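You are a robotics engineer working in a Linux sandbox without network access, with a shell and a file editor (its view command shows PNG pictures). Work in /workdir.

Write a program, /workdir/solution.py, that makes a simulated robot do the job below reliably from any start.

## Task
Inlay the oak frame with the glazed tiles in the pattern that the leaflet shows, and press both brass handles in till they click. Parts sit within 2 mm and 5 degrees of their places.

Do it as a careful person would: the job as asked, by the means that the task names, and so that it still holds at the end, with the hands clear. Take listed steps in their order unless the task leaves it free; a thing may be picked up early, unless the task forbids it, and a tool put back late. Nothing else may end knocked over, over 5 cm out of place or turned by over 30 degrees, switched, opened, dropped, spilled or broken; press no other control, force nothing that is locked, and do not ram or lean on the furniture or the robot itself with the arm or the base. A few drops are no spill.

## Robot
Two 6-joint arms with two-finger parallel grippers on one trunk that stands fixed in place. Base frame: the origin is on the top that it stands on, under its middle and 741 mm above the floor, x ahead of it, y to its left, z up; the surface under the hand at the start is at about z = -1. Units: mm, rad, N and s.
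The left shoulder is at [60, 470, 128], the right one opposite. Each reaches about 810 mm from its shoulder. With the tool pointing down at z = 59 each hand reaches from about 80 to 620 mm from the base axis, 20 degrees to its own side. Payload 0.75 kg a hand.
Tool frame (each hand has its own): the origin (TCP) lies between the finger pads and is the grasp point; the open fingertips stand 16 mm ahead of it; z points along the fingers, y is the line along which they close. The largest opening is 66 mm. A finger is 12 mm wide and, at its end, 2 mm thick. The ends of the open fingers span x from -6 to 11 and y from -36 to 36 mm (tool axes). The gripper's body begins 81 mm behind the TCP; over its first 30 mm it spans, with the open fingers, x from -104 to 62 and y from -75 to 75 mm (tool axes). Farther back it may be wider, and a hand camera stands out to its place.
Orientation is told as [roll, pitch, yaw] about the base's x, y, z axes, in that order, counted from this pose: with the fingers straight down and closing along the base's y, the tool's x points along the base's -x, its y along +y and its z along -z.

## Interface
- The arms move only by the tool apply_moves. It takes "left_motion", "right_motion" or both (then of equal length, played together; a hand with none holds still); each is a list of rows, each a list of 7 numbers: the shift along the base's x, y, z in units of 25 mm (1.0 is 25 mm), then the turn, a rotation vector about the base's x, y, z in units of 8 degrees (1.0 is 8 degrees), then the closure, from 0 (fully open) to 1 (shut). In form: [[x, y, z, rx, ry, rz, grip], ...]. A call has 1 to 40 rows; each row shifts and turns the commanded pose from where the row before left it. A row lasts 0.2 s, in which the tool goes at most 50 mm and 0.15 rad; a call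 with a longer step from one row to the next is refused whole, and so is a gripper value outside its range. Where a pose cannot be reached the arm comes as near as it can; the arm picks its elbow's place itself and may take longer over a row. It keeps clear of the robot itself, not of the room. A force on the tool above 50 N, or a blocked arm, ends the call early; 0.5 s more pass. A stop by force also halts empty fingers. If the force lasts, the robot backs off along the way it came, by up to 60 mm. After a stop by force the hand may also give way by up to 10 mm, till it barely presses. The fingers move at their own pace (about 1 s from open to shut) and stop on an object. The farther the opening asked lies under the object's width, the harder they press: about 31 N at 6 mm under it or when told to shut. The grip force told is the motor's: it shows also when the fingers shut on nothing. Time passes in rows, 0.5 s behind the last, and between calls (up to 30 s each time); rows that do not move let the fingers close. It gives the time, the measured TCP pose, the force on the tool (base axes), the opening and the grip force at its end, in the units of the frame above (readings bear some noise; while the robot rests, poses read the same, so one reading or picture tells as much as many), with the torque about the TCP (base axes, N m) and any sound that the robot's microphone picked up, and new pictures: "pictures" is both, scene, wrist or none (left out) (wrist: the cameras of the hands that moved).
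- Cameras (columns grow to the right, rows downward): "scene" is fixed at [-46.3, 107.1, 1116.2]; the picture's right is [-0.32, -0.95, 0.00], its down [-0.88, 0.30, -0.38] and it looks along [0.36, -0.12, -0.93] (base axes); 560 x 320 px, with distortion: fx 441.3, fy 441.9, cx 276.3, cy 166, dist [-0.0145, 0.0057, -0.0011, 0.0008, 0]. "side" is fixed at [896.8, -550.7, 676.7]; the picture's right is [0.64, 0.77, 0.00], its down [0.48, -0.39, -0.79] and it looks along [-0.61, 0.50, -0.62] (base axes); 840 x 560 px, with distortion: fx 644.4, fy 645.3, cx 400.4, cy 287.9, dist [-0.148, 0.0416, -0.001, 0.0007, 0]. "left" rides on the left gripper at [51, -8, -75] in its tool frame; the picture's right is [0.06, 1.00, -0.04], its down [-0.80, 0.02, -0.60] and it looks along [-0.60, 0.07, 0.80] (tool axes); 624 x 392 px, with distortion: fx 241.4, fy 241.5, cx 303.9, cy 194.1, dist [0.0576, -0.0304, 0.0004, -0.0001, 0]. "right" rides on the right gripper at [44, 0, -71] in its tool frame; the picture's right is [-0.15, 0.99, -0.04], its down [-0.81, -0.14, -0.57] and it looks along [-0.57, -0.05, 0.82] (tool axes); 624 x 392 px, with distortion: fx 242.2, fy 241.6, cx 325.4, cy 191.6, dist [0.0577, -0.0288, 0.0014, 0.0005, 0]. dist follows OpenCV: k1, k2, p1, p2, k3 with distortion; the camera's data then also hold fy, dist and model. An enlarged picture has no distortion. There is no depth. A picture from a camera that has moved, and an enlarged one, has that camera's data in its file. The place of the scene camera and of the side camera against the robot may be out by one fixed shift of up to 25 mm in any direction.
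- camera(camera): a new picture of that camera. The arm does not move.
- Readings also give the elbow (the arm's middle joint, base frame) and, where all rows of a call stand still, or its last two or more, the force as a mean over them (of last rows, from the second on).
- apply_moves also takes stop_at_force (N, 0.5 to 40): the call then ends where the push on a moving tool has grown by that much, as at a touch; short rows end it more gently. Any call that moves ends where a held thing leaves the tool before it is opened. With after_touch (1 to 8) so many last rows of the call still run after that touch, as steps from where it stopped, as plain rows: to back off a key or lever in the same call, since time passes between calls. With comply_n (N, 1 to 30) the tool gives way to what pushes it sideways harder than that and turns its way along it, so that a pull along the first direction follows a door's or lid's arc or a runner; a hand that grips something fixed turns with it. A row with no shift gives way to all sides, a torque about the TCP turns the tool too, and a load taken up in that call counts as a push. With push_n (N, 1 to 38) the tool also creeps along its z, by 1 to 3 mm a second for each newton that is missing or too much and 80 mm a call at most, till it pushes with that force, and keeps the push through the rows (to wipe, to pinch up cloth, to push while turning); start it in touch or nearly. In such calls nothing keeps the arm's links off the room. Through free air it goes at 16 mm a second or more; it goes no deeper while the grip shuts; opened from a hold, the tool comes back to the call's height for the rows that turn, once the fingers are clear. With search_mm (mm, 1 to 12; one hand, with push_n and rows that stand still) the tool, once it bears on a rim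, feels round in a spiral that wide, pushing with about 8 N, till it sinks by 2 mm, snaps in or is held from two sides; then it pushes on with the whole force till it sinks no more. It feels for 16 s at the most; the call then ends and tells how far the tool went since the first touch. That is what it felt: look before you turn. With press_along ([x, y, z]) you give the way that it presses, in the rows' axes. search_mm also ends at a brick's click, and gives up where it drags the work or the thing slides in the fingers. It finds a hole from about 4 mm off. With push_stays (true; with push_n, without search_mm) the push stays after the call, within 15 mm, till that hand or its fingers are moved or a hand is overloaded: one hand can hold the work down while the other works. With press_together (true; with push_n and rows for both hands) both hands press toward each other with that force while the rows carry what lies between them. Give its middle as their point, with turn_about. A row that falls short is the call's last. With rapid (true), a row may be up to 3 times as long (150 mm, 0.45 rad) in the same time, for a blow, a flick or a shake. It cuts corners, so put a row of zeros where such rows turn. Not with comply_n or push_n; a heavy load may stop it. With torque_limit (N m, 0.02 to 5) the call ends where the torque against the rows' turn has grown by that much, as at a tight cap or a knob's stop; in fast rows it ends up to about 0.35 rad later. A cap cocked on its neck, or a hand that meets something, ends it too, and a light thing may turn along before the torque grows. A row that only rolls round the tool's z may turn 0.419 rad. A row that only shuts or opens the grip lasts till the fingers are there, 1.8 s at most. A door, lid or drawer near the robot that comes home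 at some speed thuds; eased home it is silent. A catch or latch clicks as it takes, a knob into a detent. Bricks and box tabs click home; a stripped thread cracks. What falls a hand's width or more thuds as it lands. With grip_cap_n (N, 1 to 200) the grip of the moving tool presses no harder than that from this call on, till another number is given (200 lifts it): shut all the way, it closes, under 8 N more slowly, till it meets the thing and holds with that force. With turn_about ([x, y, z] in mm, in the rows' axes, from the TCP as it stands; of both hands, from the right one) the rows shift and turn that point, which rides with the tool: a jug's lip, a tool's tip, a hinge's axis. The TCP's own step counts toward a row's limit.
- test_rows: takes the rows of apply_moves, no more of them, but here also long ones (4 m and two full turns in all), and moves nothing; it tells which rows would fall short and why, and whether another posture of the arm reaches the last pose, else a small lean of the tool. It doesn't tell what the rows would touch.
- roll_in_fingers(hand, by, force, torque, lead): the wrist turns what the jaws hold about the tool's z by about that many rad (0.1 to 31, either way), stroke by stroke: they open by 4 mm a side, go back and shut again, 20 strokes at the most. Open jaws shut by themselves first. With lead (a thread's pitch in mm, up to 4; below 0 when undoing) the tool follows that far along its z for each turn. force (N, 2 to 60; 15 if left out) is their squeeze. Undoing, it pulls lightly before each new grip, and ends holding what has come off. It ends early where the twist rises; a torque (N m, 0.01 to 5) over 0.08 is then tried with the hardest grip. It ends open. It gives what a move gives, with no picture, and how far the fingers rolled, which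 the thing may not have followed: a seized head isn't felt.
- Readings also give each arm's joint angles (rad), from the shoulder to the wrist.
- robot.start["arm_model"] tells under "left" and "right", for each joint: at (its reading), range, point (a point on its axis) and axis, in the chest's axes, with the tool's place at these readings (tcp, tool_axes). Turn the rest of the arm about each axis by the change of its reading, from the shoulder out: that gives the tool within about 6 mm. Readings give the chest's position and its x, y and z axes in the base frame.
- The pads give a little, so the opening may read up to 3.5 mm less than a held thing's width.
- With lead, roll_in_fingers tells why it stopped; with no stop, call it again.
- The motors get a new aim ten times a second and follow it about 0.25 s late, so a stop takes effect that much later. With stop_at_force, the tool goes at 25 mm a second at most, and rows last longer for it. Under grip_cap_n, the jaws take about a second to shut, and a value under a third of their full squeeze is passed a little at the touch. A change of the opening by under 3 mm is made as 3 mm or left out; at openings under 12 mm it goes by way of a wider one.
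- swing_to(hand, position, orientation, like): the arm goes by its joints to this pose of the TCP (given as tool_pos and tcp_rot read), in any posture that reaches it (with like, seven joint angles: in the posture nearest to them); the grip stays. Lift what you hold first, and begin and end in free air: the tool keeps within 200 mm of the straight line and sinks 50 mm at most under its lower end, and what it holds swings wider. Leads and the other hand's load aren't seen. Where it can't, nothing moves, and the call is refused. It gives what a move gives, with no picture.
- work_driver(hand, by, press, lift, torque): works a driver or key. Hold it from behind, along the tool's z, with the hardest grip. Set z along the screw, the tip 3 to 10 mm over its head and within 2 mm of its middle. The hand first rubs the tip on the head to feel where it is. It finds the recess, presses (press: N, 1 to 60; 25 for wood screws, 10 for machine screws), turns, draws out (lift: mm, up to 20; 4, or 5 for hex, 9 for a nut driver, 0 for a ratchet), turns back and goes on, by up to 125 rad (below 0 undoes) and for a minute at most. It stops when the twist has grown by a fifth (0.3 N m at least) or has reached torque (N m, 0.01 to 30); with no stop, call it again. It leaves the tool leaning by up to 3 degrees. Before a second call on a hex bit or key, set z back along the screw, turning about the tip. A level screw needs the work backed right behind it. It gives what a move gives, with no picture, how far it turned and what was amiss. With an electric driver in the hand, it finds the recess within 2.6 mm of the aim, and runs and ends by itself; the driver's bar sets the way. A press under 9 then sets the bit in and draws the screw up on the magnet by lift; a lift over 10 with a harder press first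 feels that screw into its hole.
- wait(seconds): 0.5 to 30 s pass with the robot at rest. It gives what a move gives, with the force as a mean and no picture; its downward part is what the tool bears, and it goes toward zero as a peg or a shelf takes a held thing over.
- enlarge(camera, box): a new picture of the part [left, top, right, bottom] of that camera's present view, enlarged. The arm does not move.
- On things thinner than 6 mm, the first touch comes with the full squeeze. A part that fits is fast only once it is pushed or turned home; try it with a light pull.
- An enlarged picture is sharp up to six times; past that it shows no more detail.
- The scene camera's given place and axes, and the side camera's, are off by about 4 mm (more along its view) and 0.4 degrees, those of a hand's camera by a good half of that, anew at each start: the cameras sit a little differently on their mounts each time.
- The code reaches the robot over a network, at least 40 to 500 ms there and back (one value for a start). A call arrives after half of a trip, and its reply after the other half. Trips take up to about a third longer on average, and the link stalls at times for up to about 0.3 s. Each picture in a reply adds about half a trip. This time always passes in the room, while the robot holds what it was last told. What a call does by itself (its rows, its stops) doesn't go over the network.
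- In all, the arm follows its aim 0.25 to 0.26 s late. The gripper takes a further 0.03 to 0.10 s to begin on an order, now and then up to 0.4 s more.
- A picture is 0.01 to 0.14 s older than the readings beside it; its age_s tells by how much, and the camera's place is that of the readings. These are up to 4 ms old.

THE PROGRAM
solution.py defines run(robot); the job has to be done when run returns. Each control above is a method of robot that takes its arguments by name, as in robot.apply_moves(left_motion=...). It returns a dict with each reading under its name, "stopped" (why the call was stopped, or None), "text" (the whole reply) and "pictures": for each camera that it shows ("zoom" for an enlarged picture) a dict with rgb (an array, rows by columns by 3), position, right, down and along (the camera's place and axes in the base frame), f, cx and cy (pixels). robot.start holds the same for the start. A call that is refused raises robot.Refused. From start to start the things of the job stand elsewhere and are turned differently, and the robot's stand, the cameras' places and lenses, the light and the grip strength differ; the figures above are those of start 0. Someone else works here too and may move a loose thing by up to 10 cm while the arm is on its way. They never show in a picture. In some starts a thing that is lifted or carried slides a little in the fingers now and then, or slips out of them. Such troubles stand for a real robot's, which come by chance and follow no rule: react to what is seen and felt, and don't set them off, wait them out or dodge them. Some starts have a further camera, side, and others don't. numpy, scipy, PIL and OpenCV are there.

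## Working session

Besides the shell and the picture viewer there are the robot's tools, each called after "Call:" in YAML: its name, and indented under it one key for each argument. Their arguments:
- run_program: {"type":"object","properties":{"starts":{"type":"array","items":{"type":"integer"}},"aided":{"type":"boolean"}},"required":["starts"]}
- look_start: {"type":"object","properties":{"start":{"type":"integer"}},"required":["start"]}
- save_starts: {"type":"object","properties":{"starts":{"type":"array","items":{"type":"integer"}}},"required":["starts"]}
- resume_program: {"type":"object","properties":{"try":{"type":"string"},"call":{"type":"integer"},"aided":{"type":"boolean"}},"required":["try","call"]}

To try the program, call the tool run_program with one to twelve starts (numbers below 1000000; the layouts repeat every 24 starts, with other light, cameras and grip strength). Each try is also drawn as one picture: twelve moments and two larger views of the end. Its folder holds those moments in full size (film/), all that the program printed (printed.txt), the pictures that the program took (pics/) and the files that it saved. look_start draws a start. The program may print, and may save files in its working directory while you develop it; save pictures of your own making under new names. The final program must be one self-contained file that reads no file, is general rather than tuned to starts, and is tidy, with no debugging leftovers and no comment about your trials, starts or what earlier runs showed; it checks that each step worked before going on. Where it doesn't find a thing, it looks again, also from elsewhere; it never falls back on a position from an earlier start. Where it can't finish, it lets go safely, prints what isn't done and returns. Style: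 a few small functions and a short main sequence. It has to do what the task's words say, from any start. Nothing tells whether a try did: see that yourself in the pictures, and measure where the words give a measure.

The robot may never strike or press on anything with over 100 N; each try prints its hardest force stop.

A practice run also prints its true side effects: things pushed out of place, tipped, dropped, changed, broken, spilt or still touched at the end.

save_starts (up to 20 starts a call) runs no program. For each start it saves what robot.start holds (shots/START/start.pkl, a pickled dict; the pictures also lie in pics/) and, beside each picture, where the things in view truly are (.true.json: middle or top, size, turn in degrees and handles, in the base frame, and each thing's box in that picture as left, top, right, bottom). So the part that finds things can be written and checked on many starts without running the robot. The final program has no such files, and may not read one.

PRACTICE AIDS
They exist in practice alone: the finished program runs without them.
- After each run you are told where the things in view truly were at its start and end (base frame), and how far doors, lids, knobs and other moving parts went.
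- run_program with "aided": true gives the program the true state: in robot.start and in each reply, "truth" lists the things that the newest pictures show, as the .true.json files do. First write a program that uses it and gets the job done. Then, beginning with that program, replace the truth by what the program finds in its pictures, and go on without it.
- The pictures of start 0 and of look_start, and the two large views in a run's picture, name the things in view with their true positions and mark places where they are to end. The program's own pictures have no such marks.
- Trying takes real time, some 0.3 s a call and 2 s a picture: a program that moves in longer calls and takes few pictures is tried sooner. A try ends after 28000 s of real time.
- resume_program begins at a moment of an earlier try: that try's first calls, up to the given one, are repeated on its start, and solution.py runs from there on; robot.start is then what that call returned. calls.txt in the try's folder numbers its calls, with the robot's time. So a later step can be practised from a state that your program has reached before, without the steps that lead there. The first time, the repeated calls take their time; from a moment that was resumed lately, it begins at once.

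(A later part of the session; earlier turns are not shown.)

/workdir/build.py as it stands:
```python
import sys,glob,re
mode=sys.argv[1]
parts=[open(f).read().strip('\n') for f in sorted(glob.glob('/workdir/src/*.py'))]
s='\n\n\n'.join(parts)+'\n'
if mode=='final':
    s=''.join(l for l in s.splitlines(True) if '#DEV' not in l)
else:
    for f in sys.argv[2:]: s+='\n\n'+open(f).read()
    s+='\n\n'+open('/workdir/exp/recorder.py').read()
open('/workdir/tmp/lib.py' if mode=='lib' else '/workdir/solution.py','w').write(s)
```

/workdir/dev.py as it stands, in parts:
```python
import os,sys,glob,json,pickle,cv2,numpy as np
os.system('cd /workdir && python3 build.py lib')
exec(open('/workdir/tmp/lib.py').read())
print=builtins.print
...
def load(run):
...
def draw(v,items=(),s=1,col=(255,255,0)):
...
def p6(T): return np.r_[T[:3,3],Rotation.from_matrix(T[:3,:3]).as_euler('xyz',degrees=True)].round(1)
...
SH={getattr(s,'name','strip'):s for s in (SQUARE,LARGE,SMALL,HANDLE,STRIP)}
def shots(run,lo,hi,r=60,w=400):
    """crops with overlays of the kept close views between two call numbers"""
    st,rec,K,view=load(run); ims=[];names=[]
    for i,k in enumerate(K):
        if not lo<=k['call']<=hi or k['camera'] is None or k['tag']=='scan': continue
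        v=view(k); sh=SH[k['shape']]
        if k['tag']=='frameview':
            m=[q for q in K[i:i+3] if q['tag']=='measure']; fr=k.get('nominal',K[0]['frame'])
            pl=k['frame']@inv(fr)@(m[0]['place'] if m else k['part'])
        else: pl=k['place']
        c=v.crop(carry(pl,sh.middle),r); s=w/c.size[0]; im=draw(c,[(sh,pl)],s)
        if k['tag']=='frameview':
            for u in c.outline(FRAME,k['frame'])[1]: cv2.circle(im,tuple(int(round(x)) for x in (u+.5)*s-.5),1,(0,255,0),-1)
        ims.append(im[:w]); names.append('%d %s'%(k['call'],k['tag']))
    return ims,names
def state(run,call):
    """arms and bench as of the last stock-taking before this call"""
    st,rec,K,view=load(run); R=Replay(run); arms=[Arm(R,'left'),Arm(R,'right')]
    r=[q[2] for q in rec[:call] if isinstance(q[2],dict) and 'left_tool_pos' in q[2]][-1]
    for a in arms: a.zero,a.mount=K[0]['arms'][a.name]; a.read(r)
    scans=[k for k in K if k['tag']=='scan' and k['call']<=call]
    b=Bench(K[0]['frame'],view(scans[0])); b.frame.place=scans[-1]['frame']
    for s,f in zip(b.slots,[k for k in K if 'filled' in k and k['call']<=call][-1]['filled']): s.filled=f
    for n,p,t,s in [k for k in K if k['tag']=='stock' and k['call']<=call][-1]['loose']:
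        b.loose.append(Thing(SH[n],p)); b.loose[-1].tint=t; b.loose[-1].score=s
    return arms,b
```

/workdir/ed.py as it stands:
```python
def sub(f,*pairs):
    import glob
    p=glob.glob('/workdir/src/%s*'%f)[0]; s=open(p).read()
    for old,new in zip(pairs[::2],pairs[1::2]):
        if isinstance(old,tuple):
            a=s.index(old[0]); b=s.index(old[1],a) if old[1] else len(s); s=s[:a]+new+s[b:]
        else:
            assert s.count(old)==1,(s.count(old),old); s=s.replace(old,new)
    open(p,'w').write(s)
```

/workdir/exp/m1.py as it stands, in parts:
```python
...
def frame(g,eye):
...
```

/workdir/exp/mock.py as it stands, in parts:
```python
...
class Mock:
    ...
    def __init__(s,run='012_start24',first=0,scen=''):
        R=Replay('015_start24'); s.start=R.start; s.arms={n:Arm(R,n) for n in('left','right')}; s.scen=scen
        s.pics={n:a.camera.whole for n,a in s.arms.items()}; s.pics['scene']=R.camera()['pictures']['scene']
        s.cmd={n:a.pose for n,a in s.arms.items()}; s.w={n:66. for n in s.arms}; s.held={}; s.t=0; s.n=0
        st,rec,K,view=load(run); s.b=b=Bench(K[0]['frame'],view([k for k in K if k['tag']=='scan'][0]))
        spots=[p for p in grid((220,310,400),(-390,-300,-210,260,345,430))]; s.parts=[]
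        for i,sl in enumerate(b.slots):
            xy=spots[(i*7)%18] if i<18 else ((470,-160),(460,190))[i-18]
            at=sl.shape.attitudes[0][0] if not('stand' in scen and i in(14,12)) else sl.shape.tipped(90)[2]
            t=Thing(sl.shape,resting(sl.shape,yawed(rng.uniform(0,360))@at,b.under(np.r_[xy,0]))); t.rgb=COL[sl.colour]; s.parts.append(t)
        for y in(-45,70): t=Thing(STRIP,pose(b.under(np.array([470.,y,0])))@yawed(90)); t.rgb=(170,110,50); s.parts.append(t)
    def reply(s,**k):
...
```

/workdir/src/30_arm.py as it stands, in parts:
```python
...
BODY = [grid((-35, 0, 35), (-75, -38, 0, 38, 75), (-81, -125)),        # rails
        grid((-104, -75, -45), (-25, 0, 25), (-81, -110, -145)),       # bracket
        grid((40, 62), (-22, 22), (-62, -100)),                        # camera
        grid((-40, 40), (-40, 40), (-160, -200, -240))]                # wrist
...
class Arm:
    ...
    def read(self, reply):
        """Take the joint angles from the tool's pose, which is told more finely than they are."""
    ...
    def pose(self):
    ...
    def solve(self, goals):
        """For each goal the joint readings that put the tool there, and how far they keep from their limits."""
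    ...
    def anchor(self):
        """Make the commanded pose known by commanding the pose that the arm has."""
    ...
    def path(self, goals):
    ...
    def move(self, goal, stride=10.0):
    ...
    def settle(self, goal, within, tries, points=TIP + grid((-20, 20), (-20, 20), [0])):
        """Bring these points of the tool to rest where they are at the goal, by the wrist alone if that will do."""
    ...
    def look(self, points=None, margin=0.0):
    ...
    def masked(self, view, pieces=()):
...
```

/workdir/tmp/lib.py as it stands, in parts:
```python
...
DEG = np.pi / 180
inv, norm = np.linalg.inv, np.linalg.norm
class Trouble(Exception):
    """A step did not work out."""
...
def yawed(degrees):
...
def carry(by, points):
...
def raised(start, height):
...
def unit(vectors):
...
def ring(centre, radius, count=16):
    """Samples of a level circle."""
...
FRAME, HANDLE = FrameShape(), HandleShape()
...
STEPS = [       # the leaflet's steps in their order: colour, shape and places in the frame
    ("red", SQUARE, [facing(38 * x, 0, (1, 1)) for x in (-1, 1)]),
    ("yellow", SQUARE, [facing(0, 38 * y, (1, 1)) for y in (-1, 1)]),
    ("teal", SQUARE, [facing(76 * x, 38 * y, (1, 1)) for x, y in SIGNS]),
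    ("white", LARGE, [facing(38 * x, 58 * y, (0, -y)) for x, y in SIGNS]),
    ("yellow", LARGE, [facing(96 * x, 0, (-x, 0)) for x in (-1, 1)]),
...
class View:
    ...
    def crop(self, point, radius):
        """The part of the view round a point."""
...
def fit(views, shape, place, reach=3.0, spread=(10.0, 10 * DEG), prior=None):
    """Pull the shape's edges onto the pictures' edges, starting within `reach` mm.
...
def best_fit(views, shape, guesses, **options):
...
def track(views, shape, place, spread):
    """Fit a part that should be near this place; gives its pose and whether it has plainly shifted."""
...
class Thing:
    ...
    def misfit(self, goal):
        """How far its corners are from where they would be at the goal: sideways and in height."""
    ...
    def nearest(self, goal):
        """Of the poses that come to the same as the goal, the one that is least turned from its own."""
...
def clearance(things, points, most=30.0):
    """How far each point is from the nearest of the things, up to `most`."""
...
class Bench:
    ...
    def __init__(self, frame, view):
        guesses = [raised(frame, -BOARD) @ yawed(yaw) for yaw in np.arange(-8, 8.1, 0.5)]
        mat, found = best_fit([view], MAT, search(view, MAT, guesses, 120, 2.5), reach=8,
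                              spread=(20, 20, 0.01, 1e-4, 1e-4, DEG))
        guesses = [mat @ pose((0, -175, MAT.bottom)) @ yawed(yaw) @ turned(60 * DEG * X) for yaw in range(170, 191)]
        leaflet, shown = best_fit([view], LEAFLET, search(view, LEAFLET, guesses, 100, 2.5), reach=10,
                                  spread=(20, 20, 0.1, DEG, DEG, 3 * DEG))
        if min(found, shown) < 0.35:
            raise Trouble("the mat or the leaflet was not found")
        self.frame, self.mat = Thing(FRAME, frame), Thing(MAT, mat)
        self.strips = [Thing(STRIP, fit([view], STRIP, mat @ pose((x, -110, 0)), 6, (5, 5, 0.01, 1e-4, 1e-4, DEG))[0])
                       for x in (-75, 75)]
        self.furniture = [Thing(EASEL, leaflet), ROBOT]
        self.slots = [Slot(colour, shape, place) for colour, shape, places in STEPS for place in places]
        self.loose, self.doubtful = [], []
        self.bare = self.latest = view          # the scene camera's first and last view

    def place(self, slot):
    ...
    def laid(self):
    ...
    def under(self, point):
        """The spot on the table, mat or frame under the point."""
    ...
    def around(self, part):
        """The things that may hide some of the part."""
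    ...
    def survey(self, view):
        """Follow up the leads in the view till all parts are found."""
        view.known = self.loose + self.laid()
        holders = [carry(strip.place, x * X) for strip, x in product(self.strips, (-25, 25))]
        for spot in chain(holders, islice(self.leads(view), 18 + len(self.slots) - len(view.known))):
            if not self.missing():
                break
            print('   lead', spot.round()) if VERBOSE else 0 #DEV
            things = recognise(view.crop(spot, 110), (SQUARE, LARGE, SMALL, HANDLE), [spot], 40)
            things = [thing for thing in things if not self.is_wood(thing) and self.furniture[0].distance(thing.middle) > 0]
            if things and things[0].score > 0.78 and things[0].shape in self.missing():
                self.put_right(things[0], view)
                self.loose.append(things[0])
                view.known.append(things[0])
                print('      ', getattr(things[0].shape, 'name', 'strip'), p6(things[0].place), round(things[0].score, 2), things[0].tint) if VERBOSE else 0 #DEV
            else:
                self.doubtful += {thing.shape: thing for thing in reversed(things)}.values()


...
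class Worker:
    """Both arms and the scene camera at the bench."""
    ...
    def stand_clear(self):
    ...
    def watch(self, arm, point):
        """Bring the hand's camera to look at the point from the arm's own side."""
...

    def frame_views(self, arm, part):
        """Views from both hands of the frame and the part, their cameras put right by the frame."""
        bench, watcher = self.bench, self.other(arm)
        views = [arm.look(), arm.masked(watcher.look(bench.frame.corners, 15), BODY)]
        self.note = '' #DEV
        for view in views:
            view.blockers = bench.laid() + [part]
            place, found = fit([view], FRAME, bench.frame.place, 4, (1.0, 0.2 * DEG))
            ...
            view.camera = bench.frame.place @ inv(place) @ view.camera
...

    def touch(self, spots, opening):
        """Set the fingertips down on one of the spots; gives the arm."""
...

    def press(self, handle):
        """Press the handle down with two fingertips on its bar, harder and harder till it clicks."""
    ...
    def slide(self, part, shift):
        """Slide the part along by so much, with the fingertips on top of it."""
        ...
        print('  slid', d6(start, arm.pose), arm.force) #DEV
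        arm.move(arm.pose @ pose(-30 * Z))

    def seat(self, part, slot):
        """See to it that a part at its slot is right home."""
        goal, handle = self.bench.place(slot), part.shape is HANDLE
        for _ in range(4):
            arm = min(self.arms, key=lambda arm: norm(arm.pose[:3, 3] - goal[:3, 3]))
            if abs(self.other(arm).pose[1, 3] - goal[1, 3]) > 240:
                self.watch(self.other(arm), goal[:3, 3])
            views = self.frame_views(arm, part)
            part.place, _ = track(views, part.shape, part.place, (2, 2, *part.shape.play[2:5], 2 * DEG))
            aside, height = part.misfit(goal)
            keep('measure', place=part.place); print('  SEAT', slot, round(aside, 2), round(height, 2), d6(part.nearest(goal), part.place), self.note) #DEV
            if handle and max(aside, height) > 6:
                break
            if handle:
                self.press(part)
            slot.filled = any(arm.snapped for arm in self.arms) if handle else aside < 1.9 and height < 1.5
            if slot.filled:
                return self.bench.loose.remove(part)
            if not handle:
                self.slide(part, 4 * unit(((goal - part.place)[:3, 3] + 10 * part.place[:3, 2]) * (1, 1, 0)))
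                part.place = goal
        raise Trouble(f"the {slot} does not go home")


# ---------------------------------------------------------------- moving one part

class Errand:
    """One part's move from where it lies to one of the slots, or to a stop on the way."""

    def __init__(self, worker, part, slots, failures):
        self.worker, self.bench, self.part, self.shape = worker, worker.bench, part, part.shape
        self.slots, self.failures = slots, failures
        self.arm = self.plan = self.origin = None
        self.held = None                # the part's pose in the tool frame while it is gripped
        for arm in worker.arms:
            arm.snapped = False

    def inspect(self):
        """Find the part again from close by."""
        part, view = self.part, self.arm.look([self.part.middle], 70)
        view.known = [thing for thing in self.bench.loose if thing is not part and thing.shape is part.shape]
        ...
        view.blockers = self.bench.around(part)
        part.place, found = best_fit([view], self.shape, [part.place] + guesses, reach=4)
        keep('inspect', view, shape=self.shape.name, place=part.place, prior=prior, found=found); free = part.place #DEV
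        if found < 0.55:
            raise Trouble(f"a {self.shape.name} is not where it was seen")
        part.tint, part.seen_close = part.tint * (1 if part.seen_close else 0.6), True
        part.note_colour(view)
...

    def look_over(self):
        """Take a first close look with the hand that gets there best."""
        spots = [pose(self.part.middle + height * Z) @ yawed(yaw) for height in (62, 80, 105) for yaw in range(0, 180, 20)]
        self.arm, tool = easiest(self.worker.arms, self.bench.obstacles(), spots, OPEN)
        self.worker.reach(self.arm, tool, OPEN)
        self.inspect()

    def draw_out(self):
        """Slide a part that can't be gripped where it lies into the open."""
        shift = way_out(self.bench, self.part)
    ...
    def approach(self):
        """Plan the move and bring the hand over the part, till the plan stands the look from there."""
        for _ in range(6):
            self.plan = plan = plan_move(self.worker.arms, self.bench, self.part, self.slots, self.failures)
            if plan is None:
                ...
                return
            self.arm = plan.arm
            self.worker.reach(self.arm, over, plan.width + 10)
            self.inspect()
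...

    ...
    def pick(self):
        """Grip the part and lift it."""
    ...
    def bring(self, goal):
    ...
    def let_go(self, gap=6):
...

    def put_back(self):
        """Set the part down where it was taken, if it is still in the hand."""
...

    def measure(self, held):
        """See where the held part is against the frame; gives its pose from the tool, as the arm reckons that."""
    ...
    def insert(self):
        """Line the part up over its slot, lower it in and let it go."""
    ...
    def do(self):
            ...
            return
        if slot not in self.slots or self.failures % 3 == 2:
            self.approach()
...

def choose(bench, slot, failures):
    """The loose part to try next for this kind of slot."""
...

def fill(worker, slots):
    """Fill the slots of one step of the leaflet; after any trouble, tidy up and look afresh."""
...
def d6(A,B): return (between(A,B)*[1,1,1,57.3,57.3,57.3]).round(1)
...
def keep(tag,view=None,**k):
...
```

```bash
cd /workdir && cat > tmp/e.py <<'E'
import sys; sys.path.insert(0,'/workdir')
from ed import sub
sub('70',('    def frame_views(','    def touch('),'''    def correction(self, view, blockers):
        """The change of the view's camera pose that makes it agree with the frame."""
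        frame, view.blockers = self.bench.frame.place, self.bench.laid() + blockers
        place, found = fit([view], FRAME, frame, 4, (1.0, 0.2 * DEG))
        keep('wide', view, nominal=frame, frame=place, filled=[s.filled for s in self.bench.slots]); self.note = getattr(self, 'note', '').split('|')[-1] + '|F%.2f %s' % (found, d6(frame, place)[:3]) #DEV
        if found < 0.3:
            raise Trouble("the frame is not where it was")
        return frame @ inv(place)

    def frame_views(self, arm, part):
        """Close views of the part from the hand over it and from the other one, put right by the frame."""
        watcher = self.other(arm)
        own = self.correction(arm.look(), [part])
        other = self.correction(arm.masked(watcher.look(self.bench.frame.corners, 15), BODY), [part])
        views = [hand.look(part.corners, 12) for hand in (arm, watcher)]
        views[1].camera = inv(own) @ other @ views[1].camera
        arm.masked(views[1], BODY)
        for view in views:
            view.camera, view.blockers = own @ view.camera, self.bench.around(part)
            keep('close', view, part=part.place, shape=part.shape.name) #DEV
        return views

''',
('    def seat(',None),'''    def seat(self, part, slot):
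        """Help a part at its slot to go right home, and see whether it has."""
        goal, handle = self.bench.place(slot), part.shape is HANDLE
        for attempt in range(4):
            arm = min(self.arms, key=lambda arm: norm(arm.pose[:3, 3] - goal[:3, 3]))
            if abs(self.other(arm).pose[1, 3] - goal[1, 3]) > 240:
                self.watch(self.other(arm), goal[:3, 3])
            part.place, _ = track(self.frame_views(arm, part), part.shape, part.place, (2, 2, 1, DEG, DEG, 2 * DEG))
            aside, height = part.misfit(goal)
            keep('measure', place=part.place); print('  SEAT', slot, round(aside, 2), round(height, 2), d6(part.nearest(goal), part.place), self.note) #DEV
            if handle:
                slot.filled = height < (3 if any(arm.snapped for arm in self.arms) else 1 if attempt else 0)
            else:
                slot.filled = aside < 1.9 and height < 1.5
            if slot.filled or attempt == 3 or (handle and max(aside, height) > 6):
                break
            if handle:
                self.press(part)
            else:
                self.slide(part, 4 * unit(((goal - part.place)[:3, 3] + 10 * part.place[:3, 2]) * (1, 1, 0)))
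            part.place = part.nearest(goal)
        if slot.filled:
            self.bench.loose.remove(part)
            self.forget_sounds()

    def forget_sounds(self):
        for arm in self.arms:
            arm.snapped = False

    def check(self):
        """Look the frame over from both sides; a slot whose part is no longer home counts as empty."""
        bench, views = self.bench, []
        self.stand_clear()
        for arm in self.arms:
            self.watch(arm, bench.frame.middle)
            views.append(arm.look(bench.frame.corners, 15))
            views[-1].camera = self.correction(views[-1], []) @ views[-1].camera
        for slot, part in zip([slot for slot in bench.slots if slot.filled], bench.laid()):
            slot.filled = False
            for view in views:
                view.blockers = bench.around(part)
            part.place, found = fit(views, part.shape, part.place, 3, (2, 3 * DEG))
            slot.filled = found > 0.4 and max(part.misfit(bench.place(slot))) < 2.3
            print('  CHECK', slot, round(found, 2), np.round(part.misfit(bench.place(slot)), 1), d6(bench.place(slot), part.place)) #DEV
''',
'''        arm.move(arm.pose @ pose(-30 * Z))
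''','''        arm.move(arm.pose @ pose(-30 * Z))
''')
sub('80','''        for arm in worker.arms:
            arm.snapped = False
''','','''        self.bench.loose.remove(part)
        arm.move(raised(arm.pose, 25))
''','''        self.bench.loose.remove(part)
        arm.move(raised(arm.pose, 25))
        self.worker.forget_sounds()
''',
('    def put_back(','    def measure('),'''    def give_up(self):
        """Forget the part; if it is still in the hand, set it down where it was taken, or failing that right below."""
        arm = self.arm
        self.bench.loose = [thing for thing in self.bench.loose if thing is not self.part]
        if self.held is not None:
            arm.anchor()
        if self.held is not None and arm.width > self.plan.width - 5:
            lowest = min(carry(arm.pose @ self.held, self.shape.corners), key=lambda corner: corner[2])
            spot, self.origin = self.origin, pose(self.bench.under(lowest) - lowest) @ arm.pose
            arm.move(raised(arm.pose, 15))
            self.bring(raised(spot, 8) @ self.held)
            arm.settle(raised(spot, 2), 1.2, 3)
            self.let_go()

''',
('        if slot not in self.slots or self.failures','def choose'),'''        if slot in self.slots:
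            self.worker.seat(self.part, slot)
            if slot.filled:
                return
        self.approach()
        self.pick()
        slot = self.plan.slot
        (self.insert if slot else self.set_down)()
        self.bench.loose.append(self.part)
        if slot:
            self.worker.seat(self.part, slot)
            if not slot.filled:
                raise Trouble(f"the {slot} did not go home")


''',
('def fill(',None),'''def persist(robot, step):
    """Do the step, at the third attempt if need be."""
    for _ in range(2):
        try:
            return step()
        except (Trouble, robot.Refused) as trouble:
            print("Trying again:", trouble)
            print('TROUBLE', trouble, [f.name for f in traceback.extract_tb(trouble.__traceback__)][1:]) #DEV
    return step()


def fill(robot, worker, colour, shape):
    """Fill the slots of one step of the leaflet; after any trouble, tidy up and look afresh."""
    bench, failures = worker.bench, 0
    for _ in range(40):
        slots, errand = [slot for slot in bench.slots if (slot.colour, slot.shape, slot.filled) == (colour, shape, False)], None
        if not slots or failures > 7:
            return
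        try:
            errand = Errand(worker, choose(bench, slots[0], failures), slots, failures)
            print('NEXT', slots[0].colour, slots[0].shape.name, p6(errand.part.place), errand.part.tint) #DEV
            errand.do()
            failures *= not any(slot.filled for slot in slots)
        except (Trouble, robot.Refused) as trouble:
            print("Trying again:", trouble)
            print('TROUBLE', str(trouble)[:100], [f.name for f in traceback.extract_tb(trouble.__traceback__)][2:]) #DEV
            failures += 1
            TROUBLES.append(1); assert len(TROUBLES) < MAXT #DEV
            if errand:
                persist(robot, errand.give_up)
            if not errand or failures % 3 == 0:
                bench.loose = []
            persist(robot, worker.take_stock)


def do_steps(robot, worker, steps):
    """Do these steps of the leaflet, and again what a last look finds undone."""
    shapes = [shape for _, shape, _ in steps]
    for _ in range(3):
        persist(robot, worker.take_stock)
        for colour, shape, _ in steps:
            fill(robot, worker, colour, shape)
        persist(robot, worker.check)
        if all(slot.filled for slot in worker.bench.slots if slot.shape in shapes):
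            return


def run(robot):
    worker = None
    try:
        worker = persist(robot, lambda: Worker(robot))
        STEPS[:FIRST] = [] #DEV
        do_steps(robot, worker, STEPS[:-1])
        do_steps(robot, worker, STEPS)
        persist(robot, worker.stand_clear)
    except (Trouble, robot.Refused) as trouble:
        print("Stopped:", trouble)
    undone = [str(slot) for slot in worker.bench.slots if not slot.filled] if worker else ["the whole job"]
    print("Not done: " + ", ".join(undone) if undone else "All tiles are laid and both handles are in.")
    keep('end', worker.scene.look(worker.scene_pose, worker.bench.frame.corners, 20), frame=worker.bench.frame.place) #DEV
FIRST, MAXT, TROUBLES = 0, 14, [] #DEV
''')
E
python3 tmp/e.py; python3 - <<'E'
s=open('/workdir/dev.py').read()
a=s.index('def shots('); b=s.index('def state(')
s=s[:a]+'''def shots(run,lo,hi,r=60,w=400):
    """crops with overlays of the kept close views between two call numbers; r>100 shows the wide views instead"""
    st,rec,K,view=load(run); ims=[];names=[]
    for i,k in enumerate(K):
        if not lo<=k['call']<=hi or k['camera'] is None: continue
        v=view(k)
        if 'shape' not in k:
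            if r>100 and 'frame' in k: c=v if k['tag']=='wide' else v.crop(k['frame'][:3,3],r); ims.append(draw(c,[(FRAME,k['frame'])]*(k['tag']=='wide'),w/c.size[0])); names.append('%d %s'%(k['call'],k['tag']))
            continue
        sh=SH[k['shape']]
        if k['tag']=='close':
            m=[q for q in K[i:i+3] if q['tag']=='measure']; pl=m[0]['place'] if m else k['part']
        else: pl=k['place']
        c=v.crop(carry(pl,sh.middle),r); s=w/c.size[0]; im=draw(c,[(sh,pl)],s)
        ims.append(im[:w]); names.append('%d %s'%(k['call'],k['tag']))
    return ims,names
'''+s[b:]
open('/workdir/dev.py','w').write(s)
E
(OMP_NUM_THREADS=1 timeout 550 python3 exp/mock.py 5 > tmp/m1.txt 2>&1 & OMP_NUM_THREADS=1 timeout 550 python3 exp/mock.py 5 stand refuse > tmp/m2.txt 2>&1; wait); for f in tmp/m1.txt tmp/m2.txt; do grep -E 'TROUBLE|SEAT|slid' $f | cut -c1-110; tail -5 $f | cut -c1-200; done
```

```text
  SEAT red small triangle at [104.  66.] 0.22 0.63 [-0.1 -0.   0.5  0.8  0.2 -0.1] F0.99 [ 0.1  0.1 -0.1]|F0.9
  SEAT red small triangle at [-104.   66.] 0.2 0.64 [ 0.   0.2  0.5  0.6 -0.4  0. ] F0.99 [-0.1  0.  -0. ]|F0.
  SEAT red small triangle at [-104.  -66.] 0.12 0.53 [ 0.1 -0.1  0.4 -0.5 -0.4 -0. ] F0.98 [0.  0.  0.1]|F1.00
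  SEAT red small triangle at [104. -66.] 0.17 0.54 [ 0.1  0.1  0.4  0.5 -0.3  0.1] F0.99 [ 0.1 -0.   0.1]|F0.9
TROUBLE the handle was not gripped well ['pick']
TROUBLE the handle was not gripped well ['pick']
TROUBLE the handle was not gripped well ['pick']
TROUBLE out of the right arm's reach ['approach', 'reach', 'go', 'route', 'path']
TROUBLE out of the right arm's reach ['approach', 'reach', 'go', 'route', 'path']
TROUBLE out of the right arm's reach ['approach', 'reach', 'go', 'route', 'path']
TROUBLE the handle was not gripped well ['pick']
TROUBLE the handle was not gripped well ['pick']
TROUBLE the handle was not gripped well ['pick']
TROUBLE the handle was not gripped well ['pick']
TROUBLE the handle was not gripped well ['pick']
TROUBLE out of the right arm's reach ['approach', 'reach', 'go', 'route', 'path']
                                                        ~~~~~~~~^^^
  File "<string>", line 1608, in run
  File "<string>", line 1596, in do_steps
  File "<string>", line 1582, in fill
AssertionError
  SEAT red small triangle at [104.  66.] 0.14 0.57 [-0.1  0.1  0.4  0.5  0.4 -0. ] F0.99 [ 0.   0.1 -0.1]|F0.9
TROUBLE mock ['insert', 'let_go', 'move', 'follow', 'send', 'apply_moves']
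TROUBLE out of the left arm's reach ['take_stock', 'stand_clear', 'park', 'travel', 'route', 'path']
TROUBLE out of the left arm's reach ['take_stock', 'stand_clear', 'park', 'travel', 'route', 'path']
Trying again: out of the left arm's reach
TROUBLE out of the left arm's reach ['take_stock', 'stand_clear', 'park', 'travel', 'route', 'path']
Stopped: out of the left arm's reach
Not done: red square at [-38.   0.], red square at [38.  0.], yellow square at [  0. -38.], yellow square at [ 0. 38.], teal square at [-76. -38.], teal square at [-76.  38.], teal square at [ 76. -38
cpu 113.30097889900208 calls 61
```

```bash
cd /workdir && grep -A60 'NEXT brass' tmp/m1.txt | grep -vE 'track|Trying|missing|renew' | tr -s ' ' | cut -c1-150 | sed -n '1,9p;26,36p'; grep CHECK tmp/m1.txt | tr -s ' '
```

```text
NEXT brass handle [440.3 185.9 26.1 95. 0. 94.5] [0.26 1.04]
 inspect l 0.94 [442.6 189.9 25.3 95. -0. 94.6] [ 0.9 -1.2 -6.9 0.7 -1.1 -0. ] [0.26 1.04]
 plan 1 left cost 31.9 pick [470.7 188.8 31.8 1. 0. -85.4] [0. 0. 0.] put [376.6 254.8 24.8 1. -0. -90. ]
 inspect l 0.98 [444.8 191.2 25.3 95. -0. 94.5] [-0.9 -2.3 -5.6 0.8 1.7 -0. ] [0.26 1.04]
 plan 1 left cost 31.7 pick [472.9 190.1 31.9 1. 0. -85.5] [0. 0. 0.] put [376.6 254.8 24.8 1. -0. -90. ]
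 again [-2.2 -1.1 5.8 2. 0.3 0. ]
 gripped [ 0.12 0.46 -1.14] 0.0 8.7 [0 0 0]
TROUBLE the handle was not gripped well ['pick']
NEXT brass handle [440.3 185.9 26.1 95. 0. 94.5] [0.26 1.04]
 inspect r 0.94 [ 454.4 -155.1 18.3 95. 0. 73.2] [-0.1 -0.1 0.3 -1.1 -0.9 0. ] [0.26 1.04]
 plan 0 right cost 31.0 pick [ 461.8 -193.9 22.6 -0. 37. -16.8] [ 0. 0. -5.6] put [ 349.8 -100.5 47.3 0. -58. 88.4]
TROUBLE out of the right arm's reach ['approach', 'reach', 'go', 'route', 'path']
NEXT brass handle [ 454.3 -155.1 18.6 95. 0. 73.1] [0.26 1.04]
 inspect r 0.94 [ 454.4 -155.1 18.3 95. 0. 73.2] [-0.1 -0.1 0.2 -1. -0.9 0. ] [0.26 1.04]
 plan 0 right cost 36.2 pick [ 461.8 -193.9 22.6 -0. 37. -16.8] [ 0. 0. -5.6] put [ 349.8 -100.5 47.3 0. -58. 88.4]
TROUBLE out of the right arm's reach ['approach', 'reach', 'go', 'route', 'path']
NEXT brass handle [ 454.3 -155.1 18.6 95. 0. 73.1] [0.26 1.04]
 inspect r 0.94 [ 454.4 -155.2 18.3 95. 0. 73.2] [-0.1 -0.1 0.2 -1.1 -0.9 0. ] [0.26 1.04]
 plan 0 right cost 31.0 pick [ 461.8 -194. 22.7 -0. 37. -16.8] [ 0. 0. -5.6] put [ 349.8 -100.5 47.3 0. -58. 88.4]
TROUBLE out of the right arm's reach ['approach', 'reach', 'go', 'route', 'path']
 CHECK red small triangle at [-104. -66.] 0.96 [0.2 0.8] [ 0.1 0.1 0.6 0.3 -0.3 -0.1]
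 CHECK red small triangle at [-104. 66.] 0.99 [0.5 0.7] [-0.1 0.5 0.4 0.9 -0.2 -0.1]
 CHECK red small triangle at [104. -66.] 0.97 [0.3 0.8] [ 0. -0.3 0.5 -0.6 -0.1 -0. ]
 CHECK red small triangle at [104. 66.] 0.98 [0.3 0.7] [-0.1 -0.3 0.5 -0.7 -0.2 -0. ]
 CHECK red small triangle at [-104. -66.] 0.99 [0.3 0.8] [ 0.1 0.2 0.5 0.7 -0.1 0. ]
 CHECK red small triangle at [-104. 66.] 0.99 [0.4 0.7] [-0. 0.4 0.4 0.8 -0.5 -0.1]
 CHECK red small triangle at [104. -66.] 0.94 [0.2 0.7] [ 0.1 -0.2 0.6 -0.3 -0.3 0.1]
 CHECK red small triangle at [104. 66.] 0.99 [0.4 0.7] [-0.1 -0.4 0.4 -0.8 -0.2 0. ]
```

```bash
cd /workdir && cat > tmp/e.py <<'E'
import sys; sys.path.insert(0,'/workdir')
from ed import sub
sub('30','(2 * upper * fore)).clip(-1, 1))','(2 * upper * fore)).clip(-1, 0.992))',
('    def path(self','    def straight'),'''    def path(self, goals):
        """For each goal the joint readings that bring the tool as near as can be."""
        return list(np.clip(self.solve(goals)[0], *(self.range + (0.04, -0.04)).T))

''')
sub('50','''        free = clearance(ground, thing.corners + shifts[:, None]).min(1) > 0.05
''','''        leeway = ring(0 * Z, 2, 6)[:, None, None, :3]
        free = clearance(ground, thing.corners + shifts[:, None] + leeway).min(2).max(0) > 0.05
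''')
E
python3 tmp/e.py; sed -i 's/for y in(-45,70): t=Thing(STRIP,pose(b.under(np.array(\[470.,y,0\])))@yawed(90)); t.rgb/for t in b.strips: t.rgb/' exp/mock.py
cat > mk.sh <<'E'
#!/bin/bash
cd /workdir
(OMP_NUM_THREADS=1 timeout 550 python3 exp/mock.py ${1:-5} > tmp/m1.txt 2>&1 & OMP_NUM_THREADS=1 timeout 550 python3 exp/mock.py ${2:-5 stand slip} > tmp/m2.txt 2>&1; wait); for f in tmp/m1.txt tmp/m2.txt; do grep -E 'TROUBLE|slid' $f | cut -c1-110 | head -8; echo seated $(grep -c SEAT $f) undone $(grep 'Not done' $f | tr ',' '\n' | grep -cE 'small|handle'); tail -4 $f | grep -vE 'CHECK|Not done' | cut -c1-200; done
E
chmod +x mk.sh; ./mk.sh 5 '5 stand refuse'
```

```text
TROUBLE the handle was not gripped well ['pick']
TROUBLE the handle was not gripped well ['pick']
TROUBLE the handle was not gripped well ['pick']
TROUBLE no grasp of the handle stands a closer look ['approach']
TROUBLE no grasp of the handle stands a closer look ['approach']
TROUBLE no grasp of the handle stands a closer look ['approach']
TROUBLE the handle was not gripped well ['pick']
TROUBLE the handle was not gripped well ['pick']
seated 4 undone 0
  File "<string>", line 1607, in run
  File "<string>", line 1595, in do_steps
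  File "<string>", line 1581, in fill
AssertionError
TROUBLE mock ['insert', 'let_go', 'move', 'follow', 'send', 'apply_moves']
TROUBLE a small triangle is not where it was seen ['look_over', 'inspect']
TROUBLE a small triangle is not where it was seen ['look_over', 'inspect']
TROUBLE a small triangle is not where it was seen ['look_over', 'inspect']
TROUBLE a small triangle is not where it was seen ['look_over', 'inspect']
TROUBLE a small triangle is not where it was seen ['look_over', 'inspect']
TROUBLE a small triangle is not where it was seen ['look_over', 'inspect']
seated 3 undone 0
NEXT red small triangle [ 399.8 -371.1   29.   101.1  -12.2  -52.2] [0.29 1.03]
Trying again: a small triangle is not where it was seen
TROUBLE a small triangle is not where it was seen ['look_over', 'inspect']
  renew
```

```bash
cd /workdir && grep -A200 'NEXT brass' tmp/m1.txt | grep -vE 'track|Trying|missing|renew' | tr -s ' ' | cut -c1-150 | sed -n '1,3p;26,33p'; grep -A100 'TROUBLE mock' tmp/m2.txt | grep -vE 'track|Trying|measure|again|lowered|renew|TROUBLE' | tr -s ' ' | cut -c1-120 | uniq | head -24; grep -B3 'TROUBLE mock' tmp/m2.txt | cut -c1-150
```

```text
NEXT brass handle [440.5 186.1 25.5 95. 0. 94.4] [0.26 1.04]
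 inspect l 0.94 [443. 189.4 22.8 95. -0. 94.6] [ 0.6 -0.7 -4.3 0.7 -1.1 -0. ] [0.26 1.04]
 plan 1 left cost 32.9 pick [471.1 188.4 29.3 1. 0. -85.4] [0. 0. 0.] put [376.6 254.8 24.8 1. -0. -90. ]
 inspect r 0.94 [ 454.4 -155.1 18.3 95. 0. 73.2] [-0.1 -0.1 0.2 -1.1 -0.9 -0. ] [0.26 1.04]
 plan 0 right cost 31.0 pick [ 461.8 -193.9 22.6 -0. 37. -16.8] [ 0. 0. -5.6] put [ 349.8 -100.5 47.3 0. -58. 88.4]
 inspect r 0.95 [ 454.5 -155.1 18.3 95. 0. 73.8] [ 0.3 -0.3 1.2 -1.5 1.4 -0. ] [0.26 1.04]
 plan 1 right cost 39.5 pick [ 482.3 -159.7 24.8 -1. 0. 73.8] [ 0. 0. -3.5] put [123.3 58.1 12.8 -1. -0. 0. ]
 inspect r 0.96 [ 454.5 -155.2 18.3 95. 0. 73.3] [ 0.1 -0.3 1.2 -0.1 1.7 0. ] [0.26 1.04]
 plan 0 right cost 31.2 pick [ 462. -194. 22.6 -0. 37. -16.7] [ 0. 0. -5.6] put [ 349.8 -100.5 47.3 0. -58. 88.4]
 inspect r 0.95 [ 454.6 -155.2 18.4 95. 0. 73.8] [ 0.3 -0.2 1. -1.3 1.3 0. ] [0.26 1.04]
 plan 1 right cost 39.5 pick [ 482.4 -159.8 24.9 -1. 0. 73.8] [ 0. 0. -3.5] put [123.3 58.1 12.8 -1. -0. 0. ]
 missing []
NEXT red small triangle [247.6 -63.8 30.8 -0. 0. 133.4] [1.25 0.18]
 inspect r 0.98 [249.4 -63.4 24.2 0.1 0. 133.4] [0. 0. 0. 0. 0. 0.] [1.25 0.18]
 SEAT red small triangle at [-104. 66.] 0.1 0.6 [-0. 0. 0.5 -0.4 0.2 0. ] F0.99 [-0.1 0. -0. ]|F0.99 [-0.1 -0.1 0. ]
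NEXT red small triangle [ 399.8 -371.1 29. 101.1 -12.2 -52.2] [0.29 1.03]
 missing []
NEXT red small triangle [ 399.8 -371.1 29. 101.1 -12.2 -52.2] [0.29 1.03]
 missing []
NEXT red small triangle [ 399.8 -371.1 29. 101.1 -12.2 -52.2] [0.29 1.03]
 missing ['large triangle']
 missing []
NEXT red small triangle [308.7 427.4 11.5 -0. 0. 142.5] [1.25 0.18]
 inspect l 0.98 [308. 427.2 11.5 0. 0. 145.2] [-0.1 1. 3.4 -0.4 0. -0. ] [1.25 0.18]
 plan 0 left cost 6.0 pick [303.4 430.3 33.7 0. 8. 145.2] [0. 0. 0.] put [391.1 137.2 42.7 0. 8. -46.6]
 inspect l 0.98 [308. 427.4 11.6 -0. -0. 145.1] [ 0.5 -0.3 3.1 0.1 0.1 -0. ] [1.25 0.18]
 plan 0 left cost 5.3 pick [303.5 430.5 33.7 -0. 8. 145.1] [0. 0. 0.] put [391.1 137.2 42.7 0. 8. -46.6]
 gripped [ 0.06 -0.04 -0.89] 20.699999999999978 21.4 [0 0 0]
 SEAT red small triangle at [104. -66.] 0.17 0.56 [ 0.1 0.1 0.4 0.6 -0.3 0.1] F0.99 [ 0.1 -0. 0.1]|F0.99 [ 0.3 -0.1 0.1]
NEXT red small triangle [ 399.8 -371.1 29. 101.1 -12.2 -52.2] [0.29 1.03]
 missing []
NEXT red small triangle [ 399.8 -371.1 29. 101.1 -12.2 -52.2] [0.29 1.03]
 missing []
NEXT red small triangle [ 399.8 -371.1 29. 101.1 -12.2 -52.2] [0.29 1.03]
   measure [ 0.3  0.6 10.9  0.1  0.   0. ] held [-0.1  0.1  0.1 -0.  -0.  -0. ] F0.99 [-0. -0. -0.]|F0.92 [ 0.1 -0.   0.4]
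   lowered [0.14 0.41] [ 0.1 -0.1  4.1 -0.  -0.   0. ] [0 0 0]
Trying again: mock
TROUBLE mock ['insert', 'let_go', 'move', 'follow', 'send', 'apply_moves']
```

```bash
cd /workdir && cat > tmp/e.py <<'E'
import sys; sys.path.insert(0,'/workdir')
from ed import sub
sub('50','        self.loose, self.doubtful = [], []\n        self.bare','''        self.loose, self.doubtful = [], []
        self.failed = []                        # things that could not be taken as they were seen
        self.bare''',
'''            if things and things[0].score > 0.78''','''            for thing, failed in product(things, self.failed):
                thing.score -= 0.12 * (thing.shape is failed.shape and norm(thing.middle - failed.middle) < 12)
            things.sort(key=lambda thing: -thing.score)
            if things and things[0].score > 0.78''')
sub('80',('        spots = [pose(self.part.middle + height','        self.arm, tool = easiest'),'''        yaws = 50 * self.failures + np.arange(0, 180, 90 if self.failures else 20)
        spots = [pose(self.part.middle + height * Z) @ yawed(yaw) for height, yaw in product((62, 80, 105), yaws)]
''',
'''        for _ in range(6):
            self.plan''','''        for leeway in range(1, 7):
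            self.plan''',
'''            self.arm = plan.arm
''','''            self.arm, planned = plan.arm, self.part.place
''',
'''            self.inspect()
        raise Trouble(f"no grasp of the {self.shape.name} stands a closer look")''','''            self.inspect()
            if max(self.part.misfit(planned)) < leeway:
                return
        raise Trouble(f"no grasp of the {self.shape.name} was found")''',
'''        part.place, found = best_fit([view], self.shape, [part.place] + guesses, reach=4)
        keep('inspect', view, shape=self.shape.name, place=part.place, prior=prior, found=found); free = part.place #DEV
''','''        place, found = best_fit([view], self.shape, [part.place] + guesses, reach=4)
        keep('inspect', view, shape=self.shape.name, place=place, prior=prior, found=found); free = part.nearest(place) #DEV
''',
'''        part.tint, part.seen_close = part.tint''','''        part.place, part.tint, part.seen_close = part.nearest(place), part.tint''',
'''        if self.held is not None:
            arm.anchor()
''','''        self.bench.failed += [self.part] * (self.origin is None)
        if self.held is not None:
            arm.anchor()
''')
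E
python3 tmp/e.py; sed -i 's/((470,-160),(460,190))/((470,-160),(450,225))/' exp/mock.py;  ./mk.sh 5 '5 stand refuse'
```

```text
seated 8 undone 0
cpu 66.8267297744751 calls 174
TROUBLE mock ['insert', 'let_go', 'move', 'follow', 'send', 'apply_moves']
TROUBLE a small triangle is not where it was seen ['look_over', 'inspect']
TROUBLE a small triangle is not where it was seen ['look_over', 'inspect']
TROUBLE mock ['pick', 'move', 'follow', 'send', 'apply_moves']
TROUBLE a small triangle is not where it was seen ['look_over', 'inspect']
seated 3 undone 0
  renew 0.98 [-0.  0.  0.  0. -0.  0.]
  missing ['small triangle']
  missing ['small triangle']
  missing ['small triangle']
```

```bash
cd /workdir && python3 build.py dev && df -h /workdir | tail -1 && du -sh runs/017_start31
```

```text
/dev/vda        252G  3.8G   78G   5% /
126M	runs/017_start31
```

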